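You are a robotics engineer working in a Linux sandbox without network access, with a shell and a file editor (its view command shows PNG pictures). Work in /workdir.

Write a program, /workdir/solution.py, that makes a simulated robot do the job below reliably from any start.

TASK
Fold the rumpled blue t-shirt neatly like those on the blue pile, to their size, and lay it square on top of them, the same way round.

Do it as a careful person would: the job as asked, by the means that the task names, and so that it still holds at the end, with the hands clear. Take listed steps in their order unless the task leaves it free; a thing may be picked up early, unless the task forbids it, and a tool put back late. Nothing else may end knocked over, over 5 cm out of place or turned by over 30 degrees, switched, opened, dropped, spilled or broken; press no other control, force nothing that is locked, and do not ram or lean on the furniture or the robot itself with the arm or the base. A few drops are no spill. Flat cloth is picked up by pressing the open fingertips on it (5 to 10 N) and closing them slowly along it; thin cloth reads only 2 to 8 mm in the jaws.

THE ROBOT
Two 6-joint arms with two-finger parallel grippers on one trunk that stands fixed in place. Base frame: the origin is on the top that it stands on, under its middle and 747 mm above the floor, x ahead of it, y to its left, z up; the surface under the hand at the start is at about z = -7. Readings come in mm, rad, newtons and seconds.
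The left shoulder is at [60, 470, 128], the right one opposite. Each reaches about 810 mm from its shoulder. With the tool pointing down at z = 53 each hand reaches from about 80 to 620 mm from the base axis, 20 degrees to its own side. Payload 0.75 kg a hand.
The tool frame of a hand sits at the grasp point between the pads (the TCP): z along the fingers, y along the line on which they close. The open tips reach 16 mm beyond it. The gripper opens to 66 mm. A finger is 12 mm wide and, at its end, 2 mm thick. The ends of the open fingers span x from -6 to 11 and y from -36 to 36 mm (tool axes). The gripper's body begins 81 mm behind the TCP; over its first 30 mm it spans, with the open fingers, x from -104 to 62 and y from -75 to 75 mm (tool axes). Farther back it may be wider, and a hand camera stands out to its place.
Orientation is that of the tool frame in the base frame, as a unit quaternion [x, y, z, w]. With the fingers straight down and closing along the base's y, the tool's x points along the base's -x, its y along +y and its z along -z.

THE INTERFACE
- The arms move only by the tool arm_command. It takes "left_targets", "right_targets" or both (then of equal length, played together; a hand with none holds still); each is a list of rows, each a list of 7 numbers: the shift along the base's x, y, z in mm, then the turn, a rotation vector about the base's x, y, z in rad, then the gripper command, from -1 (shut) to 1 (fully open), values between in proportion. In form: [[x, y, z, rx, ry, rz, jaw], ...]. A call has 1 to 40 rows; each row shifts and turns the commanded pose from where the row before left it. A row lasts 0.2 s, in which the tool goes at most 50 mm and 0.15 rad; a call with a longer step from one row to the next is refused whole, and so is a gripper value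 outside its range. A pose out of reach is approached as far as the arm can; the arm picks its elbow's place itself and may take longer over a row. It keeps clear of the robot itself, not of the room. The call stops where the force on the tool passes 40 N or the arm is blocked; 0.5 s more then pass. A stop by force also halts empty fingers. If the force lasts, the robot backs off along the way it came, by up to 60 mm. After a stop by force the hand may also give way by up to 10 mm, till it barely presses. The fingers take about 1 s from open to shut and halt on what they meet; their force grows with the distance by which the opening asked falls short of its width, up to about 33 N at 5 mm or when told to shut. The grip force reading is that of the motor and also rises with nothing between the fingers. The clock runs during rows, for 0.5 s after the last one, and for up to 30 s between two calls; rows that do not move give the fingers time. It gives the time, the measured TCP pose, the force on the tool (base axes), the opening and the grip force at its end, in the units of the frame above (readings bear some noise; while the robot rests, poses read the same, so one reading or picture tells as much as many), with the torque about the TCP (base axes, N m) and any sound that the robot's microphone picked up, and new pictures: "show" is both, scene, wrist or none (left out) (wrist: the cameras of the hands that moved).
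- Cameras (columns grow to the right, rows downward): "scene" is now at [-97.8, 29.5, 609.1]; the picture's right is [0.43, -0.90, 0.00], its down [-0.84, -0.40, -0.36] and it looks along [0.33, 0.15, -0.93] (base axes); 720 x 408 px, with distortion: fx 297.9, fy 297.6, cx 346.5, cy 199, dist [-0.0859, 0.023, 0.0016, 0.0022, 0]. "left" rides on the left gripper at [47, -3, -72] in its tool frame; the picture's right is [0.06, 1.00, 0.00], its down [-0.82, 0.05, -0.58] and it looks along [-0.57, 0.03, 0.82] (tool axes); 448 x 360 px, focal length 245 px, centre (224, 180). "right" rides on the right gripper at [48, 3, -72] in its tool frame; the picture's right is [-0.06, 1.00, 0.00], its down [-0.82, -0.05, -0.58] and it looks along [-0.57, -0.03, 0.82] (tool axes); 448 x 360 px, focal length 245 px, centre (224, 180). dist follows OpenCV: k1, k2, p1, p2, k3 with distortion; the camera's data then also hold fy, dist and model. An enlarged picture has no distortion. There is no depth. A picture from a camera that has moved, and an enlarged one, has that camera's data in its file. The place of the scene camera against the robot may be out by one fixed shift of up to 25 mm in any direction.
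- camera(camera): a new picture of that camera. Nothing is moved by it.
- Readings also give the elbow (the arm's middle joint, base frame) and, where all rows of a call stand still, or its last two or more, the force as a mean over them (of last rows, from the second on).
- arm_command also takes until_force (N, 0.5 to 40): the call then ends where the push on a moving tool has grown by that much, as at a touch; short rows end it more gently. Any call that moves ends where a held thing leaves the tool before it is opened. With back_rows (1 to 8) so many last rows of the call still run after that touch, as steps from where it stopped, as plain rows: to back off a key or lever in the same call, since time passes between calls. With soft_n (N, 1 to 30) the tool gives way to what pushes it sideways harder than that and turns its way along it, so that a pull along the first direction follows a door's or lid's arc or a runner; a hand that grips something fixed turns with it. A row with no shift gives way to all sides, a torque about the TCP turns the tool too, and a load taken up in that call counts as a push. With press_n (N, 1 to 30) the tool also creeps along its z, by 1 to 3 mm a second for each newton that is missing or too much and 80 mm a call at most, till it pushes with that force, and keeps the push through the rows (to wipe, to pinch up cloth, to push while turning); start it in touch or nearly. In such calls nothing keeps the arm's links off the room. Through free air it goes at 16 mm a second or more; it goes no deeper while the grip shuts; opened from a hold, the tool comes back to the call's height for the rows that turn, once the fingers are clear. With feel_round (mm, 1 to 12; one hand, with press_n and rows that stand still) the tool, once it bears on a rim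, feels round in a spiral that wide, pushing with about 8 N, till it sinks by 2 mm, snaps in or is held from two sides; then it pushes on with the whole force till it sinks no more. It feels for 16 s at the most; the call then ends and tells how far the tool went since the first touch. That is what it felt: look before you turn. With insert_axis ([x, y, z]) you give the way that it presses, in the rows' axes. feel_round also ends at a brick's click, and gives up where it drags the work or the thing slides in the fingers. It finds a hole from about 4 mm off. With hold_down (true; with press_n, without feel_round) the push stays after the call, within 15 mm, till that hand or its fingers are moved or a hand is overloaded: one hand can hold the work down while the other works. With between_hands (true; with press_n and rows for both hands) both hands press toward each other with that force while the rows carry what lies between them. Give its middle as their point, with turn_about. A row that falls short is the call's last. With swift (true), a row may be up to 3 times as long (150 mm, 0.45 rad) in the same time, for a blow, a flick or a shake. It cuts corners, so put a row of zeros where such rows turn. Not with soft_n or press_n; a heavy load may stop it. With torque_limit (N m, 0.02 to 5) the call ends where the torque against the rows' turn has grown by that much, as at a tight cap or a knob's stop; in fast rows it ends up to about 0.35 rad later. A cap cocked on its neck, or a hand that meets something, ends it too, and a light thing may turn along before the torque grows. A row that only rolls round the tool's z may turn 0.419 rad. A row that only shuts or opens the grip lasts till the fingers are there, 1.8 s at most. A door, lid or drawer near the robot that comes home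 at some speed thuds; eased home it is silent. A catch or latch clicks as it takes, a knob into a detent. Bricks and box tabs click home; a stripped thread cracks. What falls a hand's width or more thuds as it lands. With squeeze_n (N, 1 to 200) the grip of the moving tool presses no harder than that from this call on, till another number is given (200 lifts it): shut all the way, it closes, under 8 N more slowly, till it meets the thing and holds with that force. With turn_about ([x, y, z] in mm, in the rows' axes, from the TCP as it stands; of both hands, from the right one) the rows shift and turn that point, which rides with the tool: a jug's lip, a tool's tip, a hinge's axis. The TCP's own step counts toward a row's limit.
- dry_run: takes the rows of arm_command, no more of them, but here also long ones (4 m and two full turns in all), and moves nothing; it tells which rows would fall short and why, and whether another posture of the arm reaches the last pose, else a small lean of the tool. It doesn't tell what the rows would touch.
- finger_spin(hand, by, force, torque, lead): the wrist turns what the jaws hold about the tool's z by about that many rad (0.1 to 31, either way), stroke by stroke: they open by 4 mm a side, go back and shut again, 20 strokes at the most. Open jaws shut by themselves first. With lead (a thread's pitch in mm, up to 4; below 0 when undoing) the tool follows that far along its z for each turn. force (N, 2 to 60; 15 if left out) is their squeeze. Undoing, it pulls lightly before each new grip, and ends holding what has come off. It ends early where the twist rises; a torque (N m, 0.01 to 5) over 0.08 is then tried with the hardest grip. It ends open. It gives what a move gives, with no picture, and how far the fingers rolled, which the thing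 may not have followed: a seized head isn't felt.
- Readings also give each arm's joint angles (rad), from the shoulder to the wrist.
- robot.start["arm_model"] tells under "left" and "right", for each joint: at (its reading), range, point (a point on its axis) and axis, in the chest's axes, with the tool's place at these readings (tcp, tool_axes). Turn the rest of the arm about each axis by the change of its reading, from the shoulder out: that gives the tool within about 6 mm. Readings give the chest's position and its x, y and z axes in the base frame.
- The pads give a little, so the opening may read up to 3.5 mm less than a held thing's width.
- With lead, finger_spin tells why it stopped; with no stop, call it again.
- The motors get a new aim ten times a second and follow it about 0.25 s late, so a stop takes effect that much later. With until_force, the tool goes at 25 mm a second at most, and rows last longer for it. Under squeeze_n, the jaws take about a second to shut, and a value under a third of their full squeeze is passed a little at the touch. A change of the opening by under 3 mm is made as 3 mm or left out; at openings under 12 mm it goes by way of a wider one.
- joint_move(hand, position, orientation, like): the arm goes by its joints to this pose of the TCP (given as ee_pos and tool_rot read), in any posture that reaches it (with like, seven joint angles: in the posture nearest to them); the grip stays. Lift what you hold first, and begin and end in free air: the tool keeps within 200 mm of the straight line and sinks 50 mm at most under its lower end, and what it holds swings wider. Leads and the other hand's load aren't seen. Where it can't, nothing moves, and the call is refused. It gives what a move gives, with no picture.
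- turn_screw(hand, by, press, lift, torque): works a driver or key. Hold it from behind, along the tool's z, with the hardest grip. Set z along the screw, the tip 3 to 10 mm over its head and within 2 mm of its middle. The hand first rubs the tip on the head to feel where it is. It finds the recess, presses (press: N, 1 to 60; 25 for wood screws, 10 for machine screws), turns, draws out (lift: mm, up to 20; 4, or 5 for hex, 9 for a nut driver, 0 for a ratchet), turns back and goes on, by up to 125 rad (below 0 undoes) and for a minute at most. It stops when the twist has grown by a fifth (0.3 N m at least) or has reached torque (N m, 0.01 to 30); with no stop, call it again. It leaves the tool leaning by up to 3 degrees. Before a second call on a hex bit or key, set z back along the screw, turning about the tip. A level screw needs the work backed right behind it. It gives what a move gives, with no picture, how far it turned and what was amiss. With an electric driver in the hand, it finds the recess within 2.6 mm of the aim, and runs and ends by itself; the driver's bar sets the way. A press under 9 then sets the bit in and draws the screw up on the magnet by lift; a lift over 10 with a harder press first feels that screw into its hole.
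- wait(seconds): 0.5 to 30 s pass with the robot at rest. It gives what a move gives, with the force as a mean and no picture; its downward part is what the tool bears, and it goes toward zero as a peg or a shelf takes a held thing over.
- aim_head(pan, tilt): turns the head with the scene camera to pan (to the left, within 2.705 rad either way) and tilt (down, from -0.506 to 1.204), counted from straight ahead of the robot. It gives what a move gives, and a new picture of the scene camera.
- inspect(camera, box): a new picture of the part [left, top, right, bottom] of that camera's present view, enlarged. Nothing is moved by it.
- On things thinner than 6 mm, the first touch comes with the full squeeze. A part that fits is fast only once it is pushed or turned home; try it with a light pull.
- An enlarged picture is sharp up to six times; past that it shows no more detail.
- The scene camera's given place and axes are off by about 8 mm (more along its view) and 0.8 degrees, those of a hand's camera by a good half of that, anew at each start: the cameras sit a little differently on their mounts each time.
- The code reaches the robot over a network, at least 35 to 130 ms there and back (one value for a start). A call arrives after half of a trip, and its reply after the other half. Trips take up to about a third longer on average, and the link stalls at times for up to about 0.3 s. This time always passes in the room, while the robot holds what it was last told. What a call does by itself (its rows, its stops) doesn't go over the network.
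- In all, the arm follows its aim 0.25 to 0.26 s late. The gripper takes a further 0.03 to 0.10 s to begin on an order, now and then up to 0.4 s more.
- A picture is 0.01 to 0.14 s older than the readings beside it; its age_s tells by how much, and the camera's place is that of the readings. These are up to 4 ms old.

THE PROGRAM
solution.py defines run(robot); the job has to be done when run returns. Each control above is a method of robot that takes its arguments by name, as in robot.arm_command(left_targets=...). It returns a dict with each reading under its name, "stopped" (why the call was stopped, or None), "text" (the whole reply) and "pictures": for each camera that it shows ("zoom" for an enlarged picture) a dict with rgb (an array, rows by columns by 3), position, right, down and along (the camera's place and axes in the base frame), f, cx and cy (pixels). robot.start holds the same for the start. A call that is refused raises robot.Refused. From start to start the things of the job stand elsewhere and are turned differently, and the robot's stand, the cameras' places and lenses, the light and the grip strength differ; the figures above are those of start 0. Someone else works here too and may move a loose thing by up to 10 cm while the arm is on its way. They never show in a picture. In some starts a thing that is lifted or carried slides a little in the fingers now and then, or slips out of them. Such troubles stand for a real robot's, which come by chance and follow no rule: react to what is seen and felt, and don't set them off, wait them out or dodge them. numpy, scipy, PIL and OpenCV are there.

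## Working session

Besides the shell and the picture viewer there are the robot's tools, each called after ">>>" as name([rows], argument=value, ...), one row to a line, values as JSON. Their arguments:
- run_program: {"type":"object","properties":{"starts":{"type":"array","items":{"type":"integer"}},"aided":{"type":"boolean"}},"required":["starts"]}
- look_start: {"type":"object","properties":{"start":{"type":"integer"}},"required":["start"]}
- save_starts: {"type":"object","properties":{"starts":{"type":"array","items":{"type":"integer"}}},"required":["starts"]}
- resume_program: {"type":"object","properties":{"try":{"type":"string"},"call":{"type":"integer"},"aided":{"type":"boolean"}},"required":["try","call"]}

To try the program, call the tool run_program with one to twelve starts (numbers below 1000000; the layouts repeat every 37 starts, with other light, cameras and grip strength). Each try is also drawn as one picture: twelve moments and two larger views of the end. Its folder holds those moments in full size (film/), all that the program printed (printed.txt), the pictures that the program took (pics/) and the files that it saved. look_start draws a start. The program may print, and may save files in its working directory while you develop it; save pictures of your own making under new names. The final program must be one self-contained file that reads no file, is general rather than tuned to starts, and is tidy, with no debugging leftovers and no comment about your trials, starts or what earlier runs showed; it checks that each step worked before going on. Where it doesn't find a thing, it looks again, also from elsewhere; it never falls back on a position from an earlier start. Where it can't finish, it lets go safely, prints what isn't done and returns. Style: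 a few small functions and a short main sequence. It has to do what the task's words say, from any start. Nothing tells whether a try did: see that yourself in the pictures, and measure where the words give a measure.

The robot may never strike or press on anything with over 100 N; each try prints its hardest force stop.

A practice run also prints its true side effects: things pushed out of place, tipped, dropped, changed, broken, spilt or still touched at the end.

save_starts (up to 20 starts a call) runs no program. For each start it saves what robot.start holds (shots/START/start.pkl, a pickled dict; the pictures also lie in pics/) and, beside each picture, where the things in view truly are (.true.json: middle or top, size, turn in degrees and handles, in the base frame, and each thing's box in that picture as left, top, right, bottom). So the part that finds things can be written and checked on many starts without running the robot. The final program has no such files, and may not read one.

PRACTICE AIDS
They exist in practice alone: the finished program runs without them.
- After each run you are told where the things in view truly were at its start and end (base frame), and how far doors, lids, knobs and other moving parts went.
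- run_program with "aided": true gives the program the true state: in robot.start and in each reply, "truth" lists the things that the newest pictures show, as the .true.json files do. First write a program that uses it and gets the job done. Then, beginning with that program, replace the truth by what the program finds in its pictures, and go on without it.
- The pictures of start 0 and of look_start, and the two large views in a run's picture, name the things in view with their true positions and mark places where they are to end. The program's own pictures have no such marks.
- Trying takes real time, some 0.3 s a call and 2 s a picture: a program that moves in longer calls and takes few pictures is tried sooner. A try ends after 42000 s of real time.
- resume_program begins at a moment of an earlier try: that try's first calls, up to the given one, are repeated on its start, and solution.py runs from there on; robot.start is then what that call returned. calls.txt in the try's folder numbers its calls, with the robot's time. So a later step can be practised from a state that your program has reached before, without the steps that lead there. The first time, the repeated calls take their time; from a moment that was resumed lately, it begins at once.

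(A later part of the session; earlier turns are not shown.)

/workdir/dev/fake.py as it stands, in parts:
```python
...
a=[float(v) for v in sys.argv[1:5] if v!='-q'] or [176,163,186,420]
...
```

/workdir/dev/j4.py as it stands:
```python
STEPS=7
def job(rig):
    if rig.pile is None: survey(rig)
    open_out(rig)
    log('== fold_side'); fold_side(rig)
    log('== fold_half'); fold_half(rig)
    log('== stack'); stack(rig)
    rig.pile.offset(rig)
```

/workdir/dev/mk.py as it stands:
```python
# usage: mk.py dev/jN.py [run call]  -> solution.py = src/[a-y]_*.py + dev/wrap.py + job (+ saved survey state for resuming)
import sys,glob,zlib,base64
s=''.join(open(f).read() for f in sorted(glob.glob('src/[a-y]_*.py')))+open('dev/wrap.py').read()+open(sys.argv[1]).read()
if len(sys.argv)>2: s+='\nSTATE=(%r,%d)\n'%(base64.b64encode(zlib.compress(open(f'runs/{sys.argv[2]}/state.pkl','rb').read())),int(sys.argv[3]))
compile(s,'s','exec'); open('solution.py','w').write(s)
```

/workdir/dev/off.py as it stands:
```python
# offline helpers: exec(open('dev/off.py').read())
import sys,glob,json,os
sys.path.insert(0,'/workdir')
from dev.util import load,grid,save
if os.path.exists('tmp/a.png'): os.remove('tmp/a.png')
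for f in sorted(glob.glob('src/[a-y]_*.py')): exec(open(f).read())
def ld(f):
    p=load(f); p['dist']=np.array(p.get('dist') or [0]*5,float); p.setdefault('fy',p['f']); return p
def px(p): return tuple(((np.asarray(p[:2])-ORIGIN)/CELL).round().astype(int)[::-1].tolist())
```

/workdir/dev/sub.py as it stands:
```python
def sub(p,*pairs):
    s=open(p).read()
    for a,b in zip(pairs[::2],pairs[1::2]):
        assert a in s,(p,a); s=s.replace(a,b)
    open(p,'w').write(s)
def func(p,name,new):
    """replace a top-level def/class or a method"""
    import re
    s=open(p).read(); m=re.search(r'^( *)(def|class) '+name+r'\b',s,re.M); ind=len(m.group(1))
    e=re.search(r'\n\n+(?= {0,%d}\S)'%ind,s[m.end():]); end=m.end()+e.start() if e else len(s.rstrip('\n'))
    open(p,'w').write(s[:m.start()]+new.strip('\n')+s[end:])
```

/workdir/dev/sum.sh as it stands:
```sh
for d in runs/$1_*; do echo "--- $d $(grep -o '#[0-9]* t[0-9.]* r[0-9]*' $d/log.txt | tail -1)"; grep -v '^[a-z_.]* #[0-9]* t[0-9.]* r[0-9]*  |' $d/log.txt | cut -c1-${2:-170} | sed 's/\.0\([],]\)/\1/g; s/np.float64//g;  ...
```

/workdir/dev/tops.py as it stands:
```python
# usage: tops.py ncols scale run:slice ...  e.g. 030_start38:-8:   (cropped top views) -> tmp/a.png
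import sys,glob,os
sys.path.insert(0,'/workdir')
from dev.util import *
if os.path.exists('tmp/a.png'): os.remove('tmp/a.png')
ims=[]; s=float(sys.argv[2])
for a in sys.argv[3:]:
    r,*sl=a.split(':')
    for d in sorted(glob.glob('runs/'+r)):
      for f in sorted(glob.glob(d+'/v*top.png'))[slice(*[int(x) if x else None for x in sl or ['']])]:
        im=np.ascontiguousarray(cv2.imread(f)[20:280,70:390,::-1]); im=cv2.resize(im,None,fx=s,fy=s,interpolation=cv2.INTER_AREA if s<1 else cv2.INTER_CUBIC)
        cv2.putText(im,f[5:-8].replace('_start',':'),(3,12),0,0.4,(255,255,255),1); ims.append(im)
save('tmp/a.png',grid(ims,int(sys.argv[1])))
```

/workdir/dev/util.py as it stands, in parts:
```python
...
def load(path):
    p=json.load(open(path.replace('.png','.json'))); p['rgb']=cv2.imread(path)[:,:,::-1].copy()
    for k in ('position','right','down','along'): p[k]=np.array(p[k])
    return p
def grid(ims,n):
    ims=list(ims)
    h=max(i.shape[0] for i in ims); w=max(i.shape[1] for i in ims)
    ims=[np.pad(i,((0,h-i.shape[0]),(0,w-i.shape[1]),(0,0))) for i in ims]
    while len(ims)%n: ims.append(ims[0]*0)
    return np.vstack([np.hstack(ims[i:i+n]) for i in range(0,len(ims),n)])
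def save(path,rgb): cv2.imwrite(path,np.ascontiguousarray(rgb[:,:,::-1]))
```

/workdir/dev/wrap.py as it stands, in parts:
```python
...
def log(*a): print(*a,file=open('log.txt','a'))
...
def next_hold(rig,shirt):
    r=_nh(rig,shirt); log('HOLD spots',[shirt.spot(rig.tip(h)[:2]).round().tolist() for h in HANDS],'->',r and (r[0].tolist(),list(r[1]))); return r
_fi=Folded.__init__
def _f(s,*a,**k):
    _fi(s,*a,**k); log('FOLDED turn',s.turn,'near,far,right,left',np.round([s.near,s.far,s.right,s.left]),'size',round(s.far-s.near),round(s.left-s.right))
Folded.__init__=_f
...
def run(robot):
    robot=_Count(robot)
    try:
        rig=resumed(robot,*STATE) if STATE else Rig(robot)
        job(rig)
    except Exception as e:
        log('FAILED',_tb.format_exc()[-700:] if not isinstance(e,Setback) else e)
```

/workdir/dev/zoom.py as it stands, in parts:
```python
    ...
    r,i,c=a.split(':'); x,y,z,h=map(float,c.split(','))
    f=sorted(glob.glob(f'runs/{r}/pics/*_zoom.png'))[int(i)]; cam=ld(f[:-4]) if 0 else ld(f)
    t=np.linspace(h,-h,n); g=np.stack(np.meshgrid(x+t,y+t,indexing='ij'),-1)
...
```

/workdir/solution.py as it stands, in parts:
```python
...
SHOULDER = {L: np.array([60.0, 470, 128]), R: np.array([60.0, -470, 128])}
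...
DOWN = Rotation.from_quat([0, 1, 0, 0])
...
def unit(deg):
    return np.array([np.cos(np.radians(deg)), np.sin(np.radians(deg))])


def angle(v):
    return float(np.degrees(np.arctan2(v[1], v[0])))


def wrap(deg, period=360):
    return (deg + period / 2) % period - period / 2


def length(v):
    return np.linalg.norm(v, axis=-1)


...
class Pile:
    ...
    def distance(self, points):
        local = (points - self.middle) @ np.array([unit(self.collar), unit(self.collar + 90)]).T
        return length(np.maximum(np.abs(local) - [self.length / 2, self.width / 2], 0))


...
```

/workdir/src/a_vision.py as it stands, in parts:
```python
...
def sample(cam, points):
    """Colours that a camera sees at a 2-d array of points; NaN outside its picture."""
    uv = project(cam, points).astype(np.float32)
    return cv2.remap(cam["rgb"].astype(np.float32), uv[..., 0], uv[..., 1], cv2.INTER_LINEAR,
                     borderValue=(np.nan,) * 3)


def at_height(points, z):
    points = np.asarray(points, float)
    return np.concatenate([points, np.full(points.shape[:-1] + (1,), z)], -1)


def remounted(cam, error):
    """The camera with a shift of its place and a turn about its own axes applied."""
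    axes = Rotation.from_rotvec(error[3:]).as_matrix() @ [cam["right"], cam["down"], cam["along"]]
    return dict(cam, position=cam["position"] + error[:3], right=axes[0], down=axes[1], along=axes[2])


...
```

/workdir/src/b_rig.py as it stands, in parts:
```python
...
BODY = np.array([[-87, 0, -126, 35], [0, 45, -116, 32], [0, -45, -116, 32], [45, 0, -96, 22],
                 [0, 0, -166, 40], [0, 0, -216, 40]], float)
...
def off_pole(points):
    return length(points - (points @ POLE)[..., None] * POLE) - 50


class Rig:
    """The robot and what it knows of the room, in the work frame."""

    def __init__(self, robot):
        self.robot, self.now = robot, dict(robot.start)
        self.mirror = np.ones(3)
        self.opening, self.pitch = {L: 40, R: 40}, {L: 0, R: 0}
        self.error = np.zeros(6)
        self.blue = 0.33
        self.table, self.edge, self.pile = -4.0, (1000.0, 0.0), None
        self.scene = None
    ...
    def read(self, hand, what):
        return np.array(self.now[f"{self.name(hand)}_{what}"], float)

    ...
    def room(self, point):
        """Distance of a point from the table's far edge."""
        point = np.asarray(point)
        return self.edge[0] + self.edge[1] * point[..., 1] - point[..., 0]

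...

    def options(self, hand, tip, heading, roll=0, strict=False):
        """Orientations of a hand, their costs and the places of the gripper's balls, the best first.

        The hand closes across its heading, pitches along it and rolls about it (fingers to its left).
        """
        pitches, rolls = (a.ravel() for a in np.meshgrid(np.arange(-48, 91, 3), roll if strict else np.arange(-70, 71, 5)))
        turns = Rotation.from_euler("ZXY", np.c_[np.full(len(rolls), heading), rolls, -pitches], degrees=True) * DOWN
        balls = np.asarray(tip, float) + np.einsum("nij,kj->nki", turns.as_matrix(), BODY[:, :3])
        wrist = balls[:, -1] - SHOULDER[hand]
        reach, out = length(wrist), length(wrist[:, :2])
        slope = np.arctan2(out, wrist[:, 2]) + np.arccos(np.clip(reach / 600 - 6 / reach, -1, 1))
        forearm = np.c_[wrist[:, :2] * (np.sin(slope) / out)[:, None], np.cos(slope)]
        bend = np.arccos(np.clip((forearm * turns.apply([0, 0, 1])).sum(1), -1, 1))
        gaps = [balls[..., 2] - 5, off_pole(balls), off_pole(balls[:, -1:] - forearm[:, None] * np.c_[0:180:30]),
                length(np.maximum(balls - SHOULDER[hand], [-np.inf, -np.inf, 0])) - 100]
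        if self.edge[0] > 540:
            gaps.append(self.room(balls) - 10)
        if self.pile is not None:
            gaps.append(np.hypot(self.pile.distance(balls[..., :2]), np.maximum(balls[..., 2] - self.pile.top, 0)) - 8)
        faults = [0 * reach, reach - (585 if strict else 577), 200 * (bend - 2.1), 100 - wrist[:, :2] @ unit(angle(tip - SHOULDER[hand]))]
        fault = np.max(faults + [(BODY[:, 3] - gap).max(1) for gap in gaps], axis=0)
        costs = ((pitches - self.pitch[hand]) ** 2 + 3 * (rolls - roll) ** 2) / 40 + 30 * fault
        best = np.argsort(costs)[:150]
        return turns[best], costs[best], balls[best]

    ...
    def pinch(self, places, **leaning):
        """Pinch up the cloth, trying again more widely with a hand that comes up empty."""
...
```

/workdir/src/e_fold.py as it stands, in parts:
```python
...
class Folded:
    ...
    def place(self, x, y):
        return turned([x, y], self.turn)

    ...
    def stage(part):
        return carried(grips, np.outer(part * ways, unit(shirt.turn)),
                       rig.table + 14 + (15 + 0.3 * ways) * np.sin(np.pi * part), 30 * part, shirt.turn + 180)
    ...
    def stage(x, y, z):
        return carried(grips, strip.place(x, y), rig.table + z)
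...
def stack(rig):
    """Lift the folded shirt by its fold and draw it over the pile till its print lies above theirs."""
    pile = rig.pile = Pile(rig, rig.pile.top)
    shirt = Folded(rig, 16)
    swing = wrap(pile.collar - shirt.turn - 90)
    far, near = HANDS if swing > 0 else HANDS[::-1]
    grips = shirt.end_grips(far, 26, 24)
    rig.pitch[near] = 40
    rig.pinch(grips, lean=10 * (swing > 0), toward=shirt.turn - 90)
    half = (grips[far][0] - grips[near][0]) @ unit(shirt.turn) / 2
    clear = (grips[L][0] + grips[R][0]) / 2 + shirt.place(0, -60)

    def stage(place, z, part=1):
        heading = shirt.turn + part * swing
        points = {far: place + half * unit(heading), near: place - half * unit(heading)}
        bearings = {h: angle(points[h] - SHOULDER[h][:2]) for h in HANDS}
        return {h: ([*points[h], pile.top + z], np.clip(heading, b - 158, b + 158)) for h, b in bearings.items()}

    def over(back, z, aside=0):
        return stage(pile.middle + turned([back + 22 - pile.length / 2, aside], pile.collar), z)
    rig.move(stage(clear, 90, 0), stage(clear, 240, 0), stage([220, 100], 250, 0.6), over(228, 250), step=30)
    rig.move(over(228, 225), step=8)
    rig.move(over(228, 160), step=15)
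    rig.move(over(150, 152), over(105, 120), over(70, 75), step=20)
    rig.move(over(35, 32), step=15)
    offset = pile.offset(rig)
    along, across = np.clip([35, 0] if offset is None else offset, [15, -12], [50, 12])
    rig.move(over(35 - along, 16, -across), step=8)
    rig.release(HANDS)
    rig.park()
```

```bash
cd /workdir && cat > tmp/ed.py <<'E'
exec(open('dev/sub.py').read())
func('src/b_rig.py','options','''
    def options(self, hand, tip, heading, roll=0, strict=False):
        """Orientations of a hand, their costs and the places of the gripper's balls, the best first.

        The hand closes across its heading, pitches along it and rolls about it (fingers to its left).
        """
        pitches, rolls = (a.ravel() for a in np.meshgrid(np.r_[-72:91:3], roll if strict else np.r_[-70:71:5]))
        turns = Rotation.from_euler("ZXY", np.c_[np.full(len(rolls), heading), rolls, -pitches], degrees=True) * DOWN
        balls = np.asarray(tip, float) + np.einsum("nij,kj->nki", turns.as_matrix(), BODY[:, :3])
        gaps = [balls[..., 2] - 5, off_pole(balls), length(np.maximum(balls - SHOULDER[hand], [-np.inf, -np.inf, 0])) - 100]
        if self.edge[0] > 540:
            gaps.append(self.room(balls) - 10)
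        if self.pile is not None:
            gaps.append(np.hypot(self.pile.distance(balls[..., :2]), np.maximum(balls[..., 2] - self.pile.top, 0)) - 8)
        faults = [(BODY[:, 3] - gap).max(1) for gap in gaps] + arm_faults(hand, tip, heading, turns, 585 if strict else 577)
        costs = ((pitches - self.pitch[hand]) ** 2 + 3 * (rolls - roll) ** 2) / 40 + 30 * np.max(faults, axis=0).clip(0)
        best = np.argsort(costs)[:150]
        return turns[best], costs[best], balls[best]
''')
sub('src/b_rig.py','''

class Rig:''','''

def arm_faults(hand, tip, heading, turns, longest):
    """By how much an arm would pass each of its limits, for several orientations of its hand."""
    across, along = turns.apply([0, 1, 0]), turns.apply([0, 0, 1])
    wrist = tip - SHOULDER[hand] + BODY[-1, 2] * along
    reach, out, bearing = length(wrist), length(wrist[:, :2]), angle(tip - SHOULDER[hand])
    slope = np.arctan2(out, wrist[:, 2]) + np.arccos(np.clip(reach / 600 - 6 / reach, -1, 1))
    forearm = np.c_[wrist[:, :2] * (np.sin(slope) / out)[:, None], np.cos(slope)]
    bend, hinge = np.arccos(np.clip((forearm * along).sum(1), -1, 1)), np.cross(forearm, along)
    twist = np.degrees(np.arctan2((np.cross(hinge, across) * along).sum(1), (hinge * across).sum(1)))
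    twist = wrap(bearing - heading) + wrap(twist - bearing + heading)
    clearance = off_pole((SHOULDER[hand] + wrist)[:, None] - forearm[:, None] * np.c_[0:180:30]).min(1)
    return [reach - longest, 100 - wrist[:, :2] @ unit(bearing), 200 * (bend - 2.1), np.abs(twist) - 170, 38 - clearance]


class Rig:''')
sub('src/e_fold.py','shirt.place(0, -60)','shirt.place(0, -20)',
'stage(clear, 240, 0), stage([220, 100], 250, 0.6), over(228, 250), step=30)','stage(clear, 200, 0), stage([220, 80], 245, 0.6), over(228, 235), step=30)',
'over(228, 225), step=8','over(228, 205), step=8')
E
python3 tmp/ed.py && for a in "130 231 3 636" "160 225 4 636"; do echo == $a; python3 dev/fake.py $a | sed -n '/^stack/,$p' | sed 's/, /,/g' | sed -n 5,12p; done; python3 dev/fake.py 237 298 184 480 | tail -12 | head -9;  python3 dev/fake.py 130 231 3 636 | sed -n '/^fold_half/,/^stack/p' | sed -n 4,12p; python3 dev/mk.py dev/j4.py && grep -c arm_faults solution.py
```

```text
== 130 231 3 636
   l [198,-42,148] h-0 r0 p39 c0 | r [342,-42,148] h-0 r0 p-0 c0
   l [198,-42,258] h-0 r-5 p42 c2 | r [342,-42,258] h0 r10 p9 c10
   l [176,137,303] h-52 r0 p39 c0 | r [264,23,303] h-52 r15 p-27 c35
   l [262,310,293] h-87 r0 p39 c0 | r [269,166,293] h-86 r5 p-57 c83
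   l [262,310,263] h-87 r0 p39 c0 | r [269,166,263] h-86 r10 p-51 c73
   l [262,310,218] h-87 r0 p39 c0 | r [269,166,218] h-86 r-0 p-48 c58
   l [184,306,210] h-87 r0 p36 c0 | r [191,162,210] h-80 r5 p-39 c40
   l [139,304,178] h-87 r0 p24 c6 | r [146,160,178] h-76 r0 p-33 c27
== 160 225 4 636
   l [198,-42,148] h-0 r0 p39 c0 | r [342,-42,148] h-0 r0 p-0 c0
   l [198,-42,258] h-0 r-5 p42 c2 | r [342,-42,258] h0 r10 p9 c10
   l [175,136,303] h-52 r0 p39 c0 | r [265,24,303] h-52 r15 p-27 c35
   l [290,306,293] h-86 r0 p39 c0 | r [300,163,293] h-86 r5 p-60 c92
   l [290,306,263] h-86 r0 p39 c0 | r [300,163,263] h-86 r10 p-54 c80
   l [290,306,218] h-86 r0 p39 c0 | r [300,163,218] h-86 r0 p-51 c65
   l [212,301,210] h-86 r0 p39 c0 | r [222,157,210] h-83 r5 p-39 c40
   l [167,298,178] h-86 r0 p30 c2 | r [177,154,178] h-79 r0 p-33 c27
   l [260, 140, 303] h56 r0 p-0 c0 | r [180, 20, 303] h56 r0 p39 c0
   l [97, 360, 293] h87 r0 p-0 c0 | r [107, 217, 293] h94 r-0 p60 c10
   l [97, 360, 263] h87 r0 p-0 c0 | r [107, 217, 263] h94 r-5 p54 c7
   l [97, 360, 218] h87 r0 p-0 c0 | r [107, 217, 218] h94 r-0 p51 c3
   l [175, 366, 210] h94 r0 p-0 c0 | r [185, 222, 210] h94 r0 p54 c5
   l [220, 369, 178] h94 r0 p-0 c0 | r [230, 225, 178] h94 r-5 p54 c7
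   l [254, 371, 133] h94 r0 p-0 c0 | r [264, 228, 133] h94 r-5 p54 c7
   l [289, 374, 90] h94 r0 p-0 c0 | r [299, 230, 90] h94 r-0 p60 c10
   l [324, 376, 74] h94 r0 p-0 c0 | r [334, 233, 74] h94 r-5 p69 c23
   l [358, 84, 8] h-0 r0 p-6 c1 | r [196, 84, 8] h-0 r0 p12 c4
   l [358, 44, 113] h-0 r0 p-6 c1 | r [196, 44, 113] h-0 r0 p12 c4
   l [358, 98, 153] h-0 r0 p-6 c1 | r [196, 98, 153] h0 r15 p9 c19
   l [358, 2, 153] h-0 r-10 p-0 c8 | r [196, 2, 153] h-0 r5 p12 c5
   l [358, -107, 103] h-0 r-25 p12 c50 | r [196, -107, 103] h-0 r0 p15 c6
   l [358, -165, 43] h-0 r-35 p15 c98 | r [196, -165, 43] h-0 r0 p15 c6
   l [358, -180, 27] h-0 r-40 p12 c124 | r [196, -180, 27] h-0 r0 p12 c4
   l [358, -205, 32] h-0 r-45 p24 c166 | r [196, -205, 32] h-0 r5 p15 c8
   l [340, -176, 111] h-0 r-40 p15 c126 | r [184, -209, 125] h-0 r0 p3 c0
2
```

>>> run_program(starts=[37,39,41,42,43,45,58,60], aided=true)

```text
start 37: the program ran to its end; ended at 14 s after 9 calls; force stops 0; side effects: shirt pile is still touched; picture: runs/033_start37/film.png
truly, at the start (base frame, mm): rumpled blue t-shirt middle [189.0, 171.0, 16.0], its own corners (two of the hem, then the upper outer ends) [[205.0, 160.0, -9.0], [186.0, 224.0, -8.0], [173.0, 264.0, -4.0], [236.0, 83.0, -9.0]], the middle of its top edge [217.0, 282.0, -8.0], 24% lying open; folded blue t-shirt middle [135.0, -229.0, 42.0], turned -93.0 degrees; folded blue t-shirt middle [148.0, -231.0, 21.0], turned -92.0 degrees; folded blue t-shirt middle [139.0, -227.0, 0.0], turned -94.0 degrees
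truly, at the end (base frame, mm): rumpled blue t-shirt middle [189.0, 171.0, 16.0], its own corners (two of the hem, then the upper outer ends) [[205.0, 160.0, -9.0], [186.0, 224.0, -8.0], [173.0, 264.0, -4.0], [236.0, 83.0, -9.0]], the middle of its top edge [217.0, 282.0, -8.0], 24% lying open; folded blue t-shirt middle [135.0, -229.0, 41.0], turned -93.0 degrees; folded blue t-shirt middle [148.0, -231.0, 21.0], turned -92.0 degrees; folded blue t-shirt middle [139.0, -227.0, 0.0], turned -94.0 degrees

start 39: the program ran to its end; ended at 216 s after 113 calls; force stops 0; side effects: none; picture: runs/033_start39/film.png
truly, at the start (base frame, mm): rumpled blue t-shirt middle [201.0, -207.0, 19.0], its own corners (two of the hem, then the upper outer ends) [[182.0, -202.0, -6.0], [222.0, -256.0, -6.0], [247.0, -289.0, -2.0], [128.0, -140.0, -6.0]], the middle of its top edge [212.0, -321.0, -6.0], 24% lying open; folded blue t-shirt middle [184.0, 232.0, 45.0], turned 87.0 degrees; folded blue t-shirt middle [171.0, 233.0, 24.0], turned 89.0 degrees; folded blue t-shirt middle [180.0, 230.0, 3.0], turned 86.0 degrees
truly, at the end (base frame, mm): rumpled blue t-shirt middle [193.0, 206.0, 67.0], its own corners (two of the hem, then the upper outer ends) [[109.0, 134.0, 48.0], [98.0, 274.0, 57.0], [141.0, 205.0, 72.0], [160.0, 157.0, 71.0]], the middle of its top edge [85.0, 222.0, 57.0], 29% lying open; folded blue t-shirt middle [184.0, 233.0, 45.0], turned 87.0 degrees; folded blue t-shirt middle [171.0, 234.0, 24.0], turned 89.0 degrees; folded blue t-shirt middle [180.0, 230.0, 3.0], turned 86.0 degrees

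start 41: the program ran to its end; ended at 186 s after 95 calls; force stops 0; side effects: shop shirt is still touched; picture: runs/033_start41/film.png
truly, at the start (base frame, mm): rumpled blue t-shirt middle [126.0, 146.0, 23.0], its own corners (two of the hem, then the upper outer ends) [[143.0, 139.0, -2.0], [111.0, 197.0, -2.0], [91.0, 234.0, 2.0], [189.0, 70.0, -2.0]], the middle of its top edge [130.0, 261.0, -2.0], 24% lying open; folded blue t-shirt middle [84.0, -241.0, 49.0], turned -94.0 degrees; folded blue t-shirt middle [97.0, -243.0, 28.0], turned -93.0 degrees; folded blue t-shirt middle [89.0, -239.0, 7.0], turned -96.0 degrees
truly, at the end (base frame, mm): rumpled blue t-shirt middle [89.0, -262.0, 64.0], its own corners (two of the hem, then the upper outer ends) [[139.0, -151.0, 59.0], [182.0, -325.0, 50.0], [159.0, -312.0, 70.0], [142.0, -292.0, 72.0]], the middle of its top edge [214.0, -268.0, 48.0], 34% lying open; folded blue t-shirt middle [84.0, -242.0, 49.0], turned -94.0 degrees; folded blue t-shirt middle [97.0, -244.0, 28.0], turned -93.0 degrees; folded blue t-shirt middle [89.0, -240.0, 7.0], turned -96.0 degrees

start 42: the program ran to its end; ended at 221 s after 115 calls; force stops 0; side effects: none; picture: runs/033_start42/film.png
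truly, at the start (base frame, mm): rumpled blue t-shirt middle [262.0, -199.0, 17.0], its own corners (two of the hem, then the upper outer ends) [[247.0, -187.0, -7.0], [264.0, -252.0, -7.0], [275.0, -293.0, -3.0], [219.0, -110.0, -8.0]], the middle of its top edge [231.0, -309.0, -7.0], 24% lying open; folded blue t-shirt middle [203.0, 244.0, 43.0], turned 94.0 degrees; folded blue t-shirt middle [190.0, 244.0, 22.0], turned 95.0 degrees; folded blue t-shirt middle [199.0, 241.0, 2.0], turned 92.0 degrees
truly, at the end (base frame, mm): rumpled blue t-shirt middle [219.0, 228.0, 64.0], its own corners (two of the hem, then the upper outer ends) [[153.0, 132.0, 18.0], [126.0, 287.0, 63.0], [186.0, 215.0, 76.0], [183.0, 224.0, 69.0]], the middle of its top edge [104.0, 221.0, 56.0], 30% lying open; folded blue t-shirt middle [203.0, 245.0, 43.0], turned 93.0 degrees; folded blue t-shirt middle [190.0, 246.0, 22.0], turned 94.0 degrees; folded blue t-shirt middle [199.0, 243.0, 2.0], turned 92.0 degrees

start 43: the program ran to its end; ended at 105 s after 57 calls; force stops 0; side effects: shop shirt is still touched; picture: runs/033_start43/film.png
truly, at the start (base frame, mm): rumpled blue t-shirt middle [147.0, -170.0, 20.0], its own corners (two of the hem, then the upper outer ends) [[128.0, -168.0, -4.0], [176.0, -215.0, -4.0], [206.0, -244.0, 0.0], [64.0, -116.0, -4.0]], the middle of its top edge [177.0, -281.0, -4.0], 24% lying open; folded blue t-shirt middle [137.0, 192.0, 47.0], turned 92.0 degrees; folded blue t-shirt middle [124.0, 193.0, 26.0], turned 93.0 degrees; folded blue t-shirt middle [133.0, 190.0, 5.0], turned 91.0 degrees
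truly, at the end (base frame, mm): rumpled blue t-shirt middle [46.0, -137.0, 338.0], its own corners (two of the hem, then the upper outer ends) [[41.0, -274.0, 159.0], [-5.0, 21.0, 175.0], [37.0, 36.0, 422.0], [44.0, -317.0, 432.0]], the middle of its top edge [23.0, -148.0, 293.0], 19% lying open

start 45: the program ran to its end; ended at 53 s after 27 calls; force stops 0; side effects: shop shirt is still touched; picture: runs/033_start45/film.png
truly, at the start (base frame, mm): rumpled blue t-shirt middle [295.0, -241.0, 19.0], its own corners (two of the hem, then the upper outer ends) [[276.0, -239.0, -5.0], [324.0, -285.0, -5.0], [355.0, -314.0, -1.0], [212.0, -188.0, -6.0]], the middle of its top edge [326.0, -351.0, -5.0], 24% lying open; folded blue t-shirt middle [176.0, 163.0, 45.0], turned 96.0 degrees
truly, at the end (base frame, mm): rumpled blue t-shirt middle [144.0, -192.0, 346.0], its own corners (two of the hem, then the upper outer ends) [[169.0, -148.0, 266.0], [77.0, 45.0, 452.0], [130.0, -79.0, 148.0], [165.0, -360.0, 441.0]], the middle of its top edge [179.0, -318.0, 236.0], 16% lying open; folded blue t-shirt middle [176.0, 163.0, 45.0], turned 96.0 degrees

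start 58: the program ran to its end; ended at 223 s after 110 calls; force stops 0; side effects: none; picture: runs/033_start58/film.png
truly, at the start (base frame, mm): rumpled blue t-shirt middle [279.0, -72.0, 22.0], its own corners (two of the hem, then the upper outer ends) [[260.0, -68.0, -2.0], [304.0, -118.0, -2.0], [333.0, -150.0, 2.0], [200.0, -12.0, -3.0]], the middle of its top edge [301.0, -184.0, -2.0], 24% lying open; folded blue t-shirt middle [237.0, 298.0, 49.0], turned 93.0 degrees; folded blue t-shirt middle [224.0, 298.0, 27.0], turned 94.0 degrees; folded blue t-shirt middle [233.0, 295.0, 7.0], turned 91.0 degrees
truly, at the end (base frame, mm): rumpled blue t-shirt middle [244.0, 285.0, 72.0], its own corners (two of the hem, then the upper outer ends) [[160.0, 184.0, 53.0], [146.0, 357.0, 71.0], [204.0, 263.0, 74.0], [188.0, 267.0, 66.0]], the middle of its top edge [139.0, 278.0, 61.0], 29% lying open; folded blue t-shirt middle [237.0, 298.0, 49.0], turned 93.0 degrees; folded blue t-shirt middle [224.0, 298.0, 27.0], turned 94.0 degrees; folded blue t-shirt middle [233.0, 295.0, 7.0], turned 91.0 degrees

start 60: the program ran to its end; ended at 75 s after 40 calls; force stops 0; side effects: shop shirt is still touched; picture: runs/033_start60/film.png
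truly, at the start (base frame, mm): rumpled blue t-shirt middle [126.0, -220.0, 20.0], its own corners (two of the hem, then the upper outer ends) [[110.0, -211.0, -5.0], [135.0, -273.0, -5.0], [152.0, -312.0, -1.0], [71.0, -138.0, -5.0]], the middle of its top edge [111.0, -334.0, -5.0], 24% lying open; folded blue t-shirt middle [114.0, 224.0, 46.0], turned 96.0 degrees; folded blue t-shirt middle [101.0, 223.0, 25.0], turned 97.0 degrees
truly, at the end (base frame, mm): rumpled blue t-shirt middle [73.0, -120.0, 238.0], its own corners (two of the hem, then the upper outer ends) [[21.0, -106.0, 133.0], [45.0, 148.0, 313.0], [87.0, 3.0, 69.0], [73.0, -334.0, 319.0]], the middle of its top edge [99.0, -129.0, 280.0], 24% lying open; folded blue t-shirt middle [114.0, 224.0, 46.0], turned 96.0 degrees; folded blue t-shirt middle [101.0, 224.0, 25.0], turned 97.0 degrees; folded blue t-shirt middle [110.0, 221.0, 4.0], turned 95.0 degrees
```

```bash
cd /workdir && bash dev/sum.sh 033 230 | grep -v '^==' | sed 's/near,far,right,left//; s/HOLD spots//; s/.right./R/; s/.left./L/; s/FOLDED turn/F/'; for s in 37 43 45 60 41; do tail -3 runs/033_start$s/log.txt | head -2 | cut -c1-150; done
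```

```text
--- runs/033_start37 #9 t13.9 r11
FAILED the fingers found no surface
--- runs/033_start39 #112 t215.8 r1767
survey 1.0 [4.e+02 4.e-02] pile [185. 233.] 178.3 191 231 52.7 table -4.0
shirt 0.96 [536. 22. 127.] 3.2 up 52692.0
 [[175,61],[-167,346]] -> ([[152,0],[105,382]],[R])
shirt 0.92 [ 257. 48. -175.] 8.7 down 83172.0
 [[-110,-2],[-66,372]] -> ([[105,20],[105,382]],[L,R])
shirt 0.97 [ 286. 85. -179.] 4.6 up 82476.0
 [[-83,22],[-63,402]] -> ([[105,20],[105,382]],[L,R])
F 0.5  [ 103. 379. -368. 62.] size 276 430
F 0.5  [ 127. 368. -366. 49.] size 241 415
F 2.0  [ 175. 358. -372. 46.] size 183 419
F 3.0  [ 168. 358. -376. 47.] size 190 423
F 3.0  [ 158. 306. -193. 122.] size 147 315
F -2.0  [ 161. 362. -172. 37.] size 201 209
OFFSET [ 30. -24.]
OFFSET [ 7. -9.]
--- runs/033_start41 #94 t185.4 r1350
survey -1.0 [ 5.92e+02 -8.00e-02] pile [ 81. 244.] 3.1 189 228 57.8 table -4.0
shirt 0.96 [ 284. 145. -160.] 4.6 up 81416.0
 [[-129,19],[-8,452]] -> ([[105,20],[105,382]],[L,R])
F 6.0  [ 82. 384. -348. 78.] size 303 425
F 6.0  [ 132. 371. -346. 39.] size 239 385
F 7.0  [ 176. 368. -350. 57.] size 192 407
F 7.0  [ 179. 368. -350. 72.] size 189 422
F 7.0  [ 183. 323. -273. 87.] size 140 359
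F -3.0  [ 208. 407. -228. -9.] size 199 220
OFFSET None
OFFSET [22. 11.]
--- runs/033_start42 #114 t220.7 r1739
survey 1.0 [ 4.4e+02 -7.0e-02] pile [204. 246.] -176.8 193 230 51.8 table -4.0
shirt 0.97 [538. 69. 133.] 4.2 up 66188.0
 [[158,34],[-190,322]] -> ([[152,0],[105,382]],[R])
shirt 0.96 [ 253. 72. -168.] 4.1 down 85616.0
 [[-111,0],[-64,369]] -> ([[105,20],[105,382]],[L,R])
shirt 0.96 [ 267. 122. -176.] 5.5 up 89024.0
 [[-94,24],[-88,405]] -> ([[105,20],[105,382]],[L,R])
F 4.0  [ 76. 389. -353. 81.] size 313 434
F 4.0  [ 111. 379. -351. 78.] size 268 429
F 5.0  [ 180. 375. -355. 74.] size 195 429
F 4.5  [ 187. 376. -351. 79.] size 189 430
F 4.5  [ 194. 377. -192. 129.] size 183 321
F 2.0  [ 195. 389. -195. 15.] size 194 210
OFFSET [24. -6.]
OFFSET [10. 2.]
--- runs/033_start43 #57 t104.6 r827
survey 1.0 [ 3.68e+02 -4.00e-02] pile [136. 193.] -176.7 190 231 55.7 table -4.0
shirt 0.91 [ 651. -120. 78.] 4.4 down 22024.0
 [[169,353],[-285,236]] -> None
shirt 0.85 [ 52. -122. -98.] 17.5 up 86928.0
 [[-182,274],[108,324]] -> None
FAILED an arm did not get to its place
--- runs/033_start45 #27 t52.5 r484
survey 1.0 [ 4.2e+02 -1.1e-01] pile [176. 162.] -173.4 192 230 54.2 table -4.0
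SHORT 26 20 e shoulder); short by 35.0 mm and 0.052 rad)Ljoints allow a turn about the tool's z of: [2.967,-2.967]Rjoints allow a turn about the tool's z of: [4.014,-2.094] chest position: [0,0.1,128] chest axes
SHORT 27 4 he shoulder); short by 25.0 mm and 0.035 rad)Ljoints allow a turn about the tool's z of: [3.142,-2.967]Rjoints allow a turn about the tool's z of: [3.84,-2.094] chest position: [0,0.1,128] chest axes:
FAILED an arm did not get to its place
--- runs/033_start58 #109 t222.5 r1788
survey 1.0 [ 4.8e+02 -5.0e-02] pile [239. 299.] -176.2 187 225 56.5 table -4.0
shirt 0.98 [544. 57. 133.] 2.6 up 69008.0
 [[153,29],[-178,305]] -> ([[152,0],[105,382]],[R])
shirt 0.93 [ 241. 74. -170.] 7.3 down 88380.0
 [[-124,7],[-76,378]] -> ([[105,20],[105,382]],[L,R])
shirt 0.97 [ 279. 110. -174.] 4.5 up 82296.0
 [[-81,27],[-64,401]] -> ([[105,20],[105,382]],[L,R])
F 4.0  [ 74. 383. -351. 80.] size 309 431
F 4.0  [ 114. 370. -348. 58.] size 256 406
F 4.5  [ 182. 368. -350. 70.] size 186 420
F 5.0  [ 181. 367. -351. 74.] size 186 425
F 5.0  [ 173. 360. -197. 159.] size 188 356
F -3.5  [ 184. 377. -163. 48.] size 192 211
OFFSET [32. -3.]
OFFSET [9. 2.]
--- runs/033_start60 #40 t75.2 r670
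survey 1.0 [ 3.68e+02 -1.00e-01] pile [114. 224.] -173.3 192 232 53.0 table -4.0
shirt 0.98 [ 159. -114. -82.] 3.3 down 45672.0
 [[-224,209],[214,189]] -> ([[-152,0],[253,327]],[L])
FAILED the shirt slipped out of the fingers
survey.press.grip #8 t12.3 r9  |l [129,228,54] h-74 t0 F[-1,-1,5] g20.0  T[[205,-160,-9],[186,-224,-8],[173,-264,-4],[236,-83,-9],[217,-282,-8]]
survey.press.grip #9 t13.9 r11  |l [129,228,50] h-74 t0 F[0,1,6] g20.0  T[[205,-160,-9],[186,-224,-8],[173,-264,-4],[236,-83,-9],[217,-282,-8]]
open_out.lay_out.move #56 t103.5 r818  |l [67,27,457] h-87 t40 F[1,4,-10] g2.8 |r [116,-339,450] h92 t19 F[3,3,8] g1.6  T[[66,-277,161],[22,17,177],[6
open_out.lay_out.move #57 t104.6 r827  |l [43,29,453] h-87 t40 F[1,-4,2] g2.8 |r [90,-341,447] h93 t18 F[2,1,4] g1.6  T[[43,-274,158],[-3,21,175],[37,
open_out.lay_out.move #27 t52.5 r484  |l [75,39,455] h-84 t39 F[2,-12,10] g2.4 |r [173,-369,447] h96 t16 F[2,5,10] g4.4  T[[174,-147,267],[77,45,452],
SHORT 27 4 he shoulder); short by 25.0 mm and 0.035 rad) left joints allow a turn about the tool's z of: [3.142, -2.967] right joints allow a turn abo
open_out.pinch.shift #39 t71.2 r633  |l [150,41,0] h-125 t2 F[0,3,-5] g0.6  T[[179,-248,-4],[147,56,6],[344,127,3],[369,-286,21],[309,-107,0]]
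open_out.lay_out.move #40 t75.2 r670  |l [58,130,311] h-84 t2 F[0,-6,4] g0.3 |r [92,-338,303] h96 t1 F[1,7,4] g3.4  T[[27,-105,132],[46,148,313],[97,7
stack.release.move #93 t181.0 r1314  |l [-17,334,153] h-87 t21 F[-1,-3,-5] g25.5 |r [-5,148,132] h-61 t24 F[0,0,-6] g25.7  T[[139,151,59],[182,325,50]
stack.park.move #94 t185.4 r1350  |l [294,475,246] h-45 t1 F[-7,-1,-5] g25.5 |r [294,-479,273] h46 t5 F[-7,0,-6] g25.7  T[[139,151,59],[182,325,50],[1
```

```bash
cd /workdir && cat > dev/end.py <<'E'
# usage: end.py px run...  -> per run: before fold 2, strip, packet, pile (with the pile's rectangle), rectified with mounting error
exec(open('dev/off.py').read())
import pickle
ims=[]; n=int(sys.argv[1]); cols=sys.argv[2]
for d in sorted(sum([glob.glob('runs/'+a) for a in sys.argv[3:]],[])):
    if '== stack' not in open(d+'/log.txt').read(): continue
    st=pickle.load(open(d+'/state.pkl','rb')); P=st['pile']
    fs=sorted(glob.glob(d+'/pics/*_zoom.png'))
    for c in cols.split(','):
        cam=remounted(ld(fs[int(c)]),st['error']); cam.update({k:cam[k]*st['mirror'] for k in("position","right","down","along")})
        x,y,z,h=(*P['middle'],P['top']+18,165) if int(c)>-3 else (275,-80,12,165) if int(c)>-5 else (240,-140,4,240)
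        t=np.linspace(h,-h,n); g=np.stack(np.meshgrid(x+t,y+t,indexing='ij'),-1)
        im=np.nan_to_num(sample(cam,at_height(g,z))); im=np.ascontiguousarray((255*(im/255)**.8).astype(np.uint8))
        if int(c)>-3:
            b=cv2.boxPoints((tuple(P['middle']),(229,189),P['collar']))
            cv2.polylines(im,[np.int32((h-(b-[x,y]))[:,::-1]*n/2/h)],True,(255,0,0),1)
        cv2.putText(im,d[5:].replace('_start',':'),(3,12),0,0.4,(255,255,255),1); ims.append(im)
k=len(cols.split(','))
save('tmp/a.png',grid(ims,max(k,min(len(ims),1500//n)//k*k)))
E
python3 dev/end.py 310 -9,-6,-4,-1 '033_*'
```

```text
(no output)
```

View /workdir/tmp/a.png

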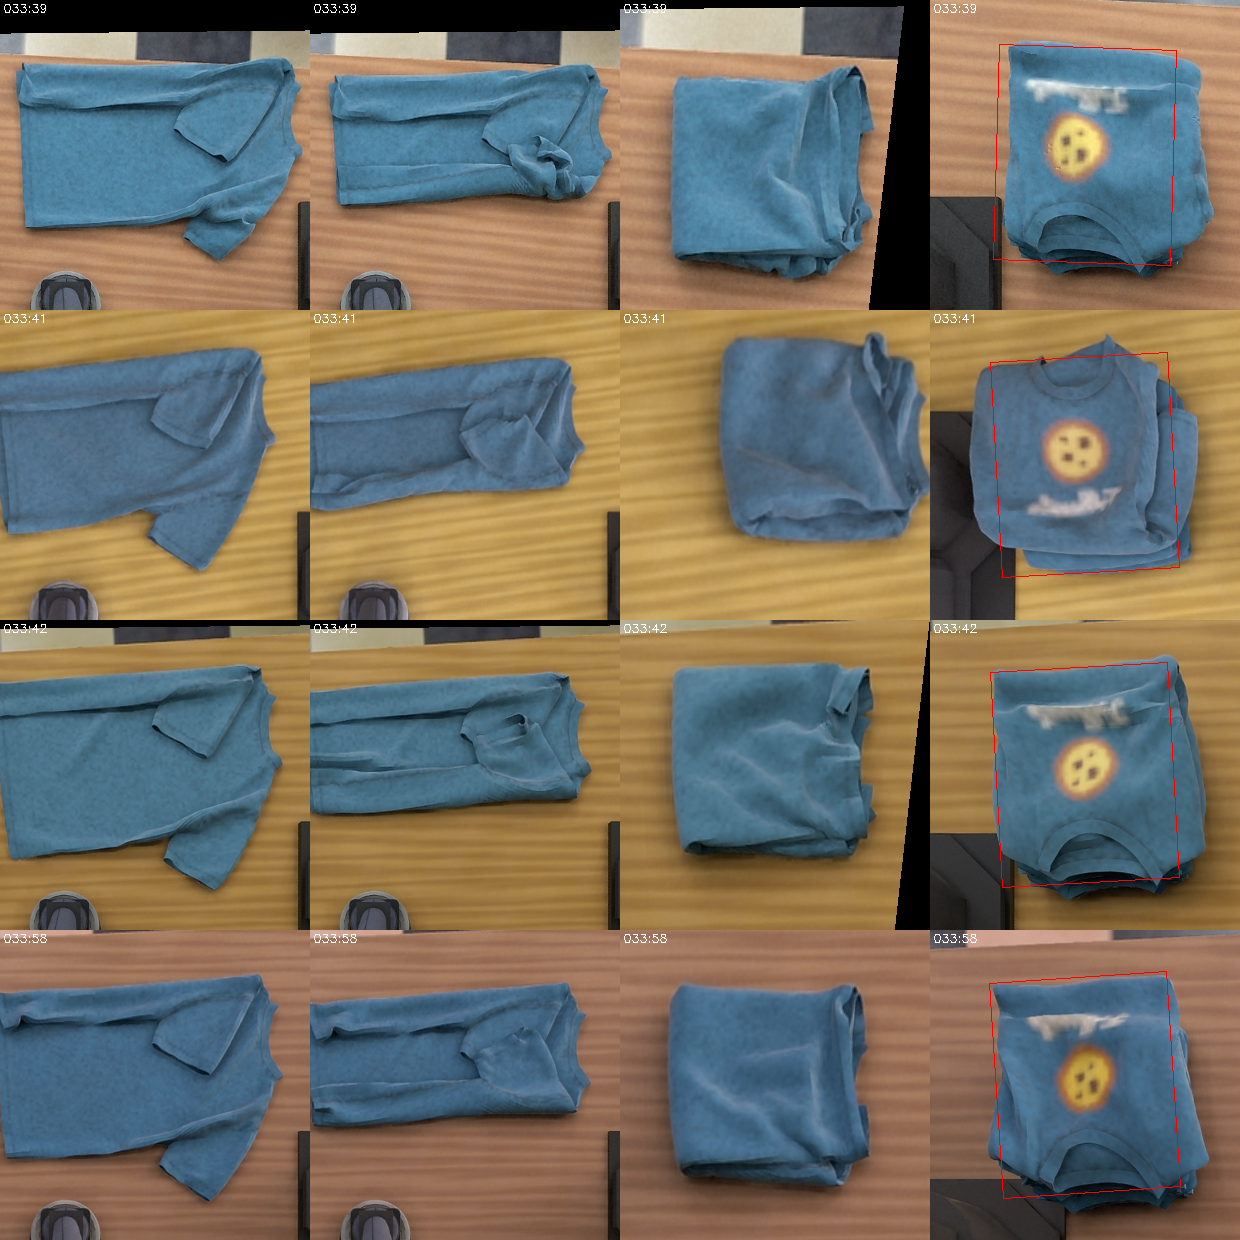

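```bash
cd /workdir && python3 - <<'E'
import cv2,numpy as np
ims=[]
for s in (42,58):
    im=cv2.imread(f'runs/033_start{s}/film.png'); print(im.shape)
    h=im.shape[0]; ims.append(im[int(h*0.6):])
im=np.vstack(ims); cv2.imwrite('tmp/a.png',cv2.resize(im,None,fx=1200/im.shape[1],fy=1200/im.shape[1],interpolation=cv2.INTER_AREA))
E
sed -n '/== stack/,$p' runs/033_start42/log.txt | sed 's/ r[0-9]*  / /; s/ F\[[-0-9,]*\]//g; s/^fold_half\.//; s/^stack\.//' | cut -c1-200 | sed -n '5,15p'
```

```text
(1000, 1280, 3)
(1000, 1280, 3)
pinch.press.grip #102 t194.7 |l [365,18,-2] h2 t11 g40.1 |r [228,20,1] h3 t41 g40.3  T[[234,-176,3],[351,-180,12],[253,-82,-3],[304,-89,3],[279,-172,-6]]
pinch.grip #103 t196.6 |l [366,14,0] h2 t12 g7.4 |r [231,19,2] h2 t41 g7.7  T[[225,-161,4],[349,-171,13],[253,-76,-3],[303,-84,2],[276,-166,-6]]
pinch.shift #104 t197.4 |l [360,23,3] h2 t9 g6.7 |r [230,11,7] h2 t41 g7.2  T[[235,-165,4],[358,-163,13],[255,-78,-3],[306,-80,2],[286,-166,-7]]
move #105 t203.4 |l [71,298,307] h69 t3 g6.7 |r [77,174,300] h94 t47 g6.2  T[[104,145,127],[85,274,131],[48,207,194],[59,236,195],[48,236,112]]
move #106 t205.6 |l [62,312,258] h69 t1 g6.7 |r [70,172,254] h94 t42 g6.2  T[[102,134,84],[89,278,83],[49,211,150],[58,226,142],[50,233,65]]
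move #107 t207.2 |l [64,309,212] h70 t0 g6.7 |r [73,168,208] h95 t39 g6.2  T[[104,127,39],[89,277,57],[53,207,104],[62,222,96],[56,229,19]]
move #108 t209.9 |l [219,318,134] h93 t2 g6.5 |r [228,178,141] h94 t40 g6.2  T[[134,131,30],[103,285,58],[161,219,76],[162,228,69],[79,223,36]]
move #109 t211.6 |l [257,321,82] h94 t0 g6.7 |r [266,181,79] h94 t39 g6.2  T[[139,132,27],[115,288,67],[173,220,76],[171,228,69],[86,225,52]]
OFFSET [24. -6.]
move #111 t213.2 |l [275,320,65] h95 t1 g6.7 |r [287,182,71] h94 t39 g6.5  T[[154,132,21],[126,288,64],[189,217,77],[184,225,69],[104,222,56]]
release.grip #112 t214.4 |l [278,323,63] h94 t1 g25.9 |r [297,180,71] h94 t39 g26.4  T[[154,132,20],[125,288,64],[188,217,77],[183,225,69],[104,222,56]]
```

View /workdir/tmp/a.png

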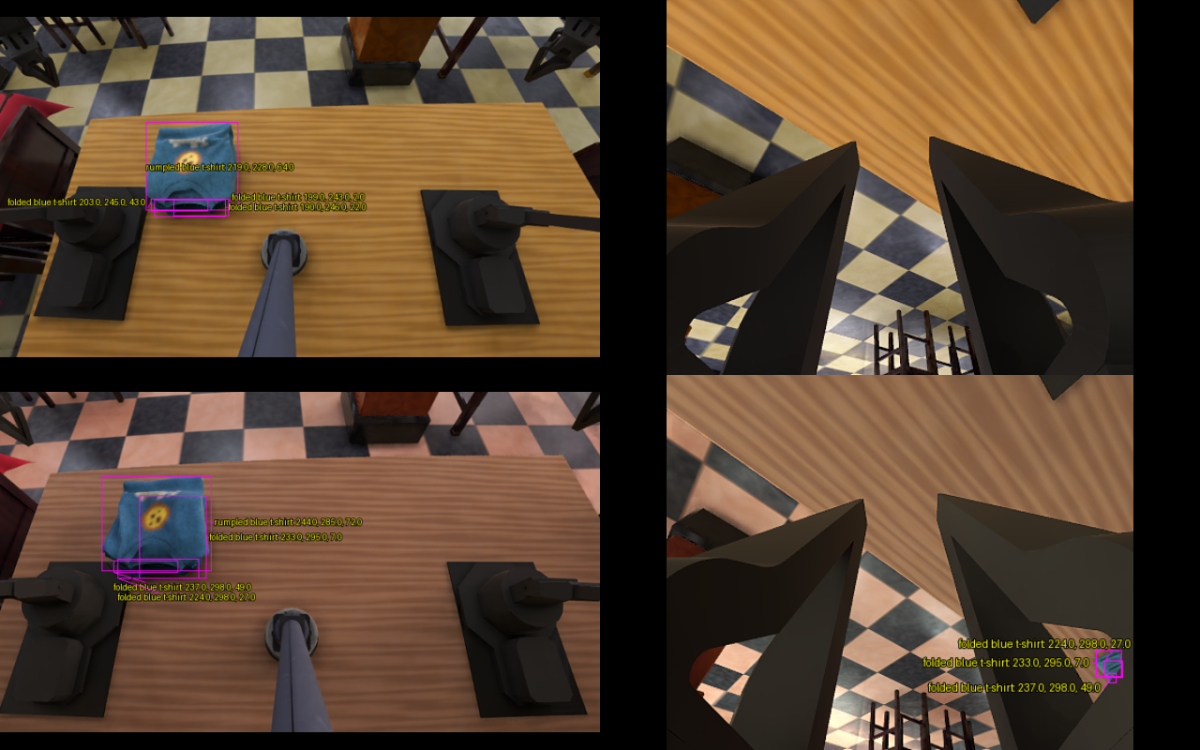

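```bash
cd /workdir && cat runs/0[23]*/log.txt | grep -o ' g[01]\.[0-9]' | sort | uniq -c | tr '\n' ' '; echo; for d in runs/03[013]_*; do python3 - $d <<'E'
import re,sys,json,numpy as np
ls=open(sys.argv[1]+'/log.txt').read().split('\n')
a=[l for l in ls if 'trail.move' in l[:25]]; b=[l for l in ls if l.startswith('take_tip.pinch.shift') and '|l' in l]
if len(a)>1 and b:
    P=lambda l:np.array(json.loads(re.search(r'\|. (\[.*?\])',l)[1]))
    print(sys.argv[1][5:].replace('_start',':'),round(np.linalg.norm(P(a[1])-P(b[0]))),end='; ')
E
done; grep -h -A1 SHORT runs/033_start45/log.txt | head -1 | cut -c1-80; grep -h "^2[56]" runs/033_start45/calls.txt | cut -c1-300; python3 dev/tops.py 5 0.9 033_start43:: 033_start45:1: 033_start60:1: 033_start41:0:3
```

```text
     14  g0.0       1  g0.3       2  g0.6       6  g0.8       1  g1.0       3  g1.1       2  g1.3      12  g1.5      23  g1.6      10  g1.7      16  g1.8      23  g1.9 
030:38 431; 030:40 395; 030:45 411; 030:58 431; 031:38 430; 031:40 401; 031:45 399; 031:58 427; 033:39 419; 033:41 428; 033:42 430; 033:43 447; 033:45 400; 033:58 410; 033:60 410; SHORT 26 20 e shoulder); short by 35.0 mm and 0.052 rad) left joints allow a tur
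25 47.6 s arm_command
26 51.7 s arm_command
```

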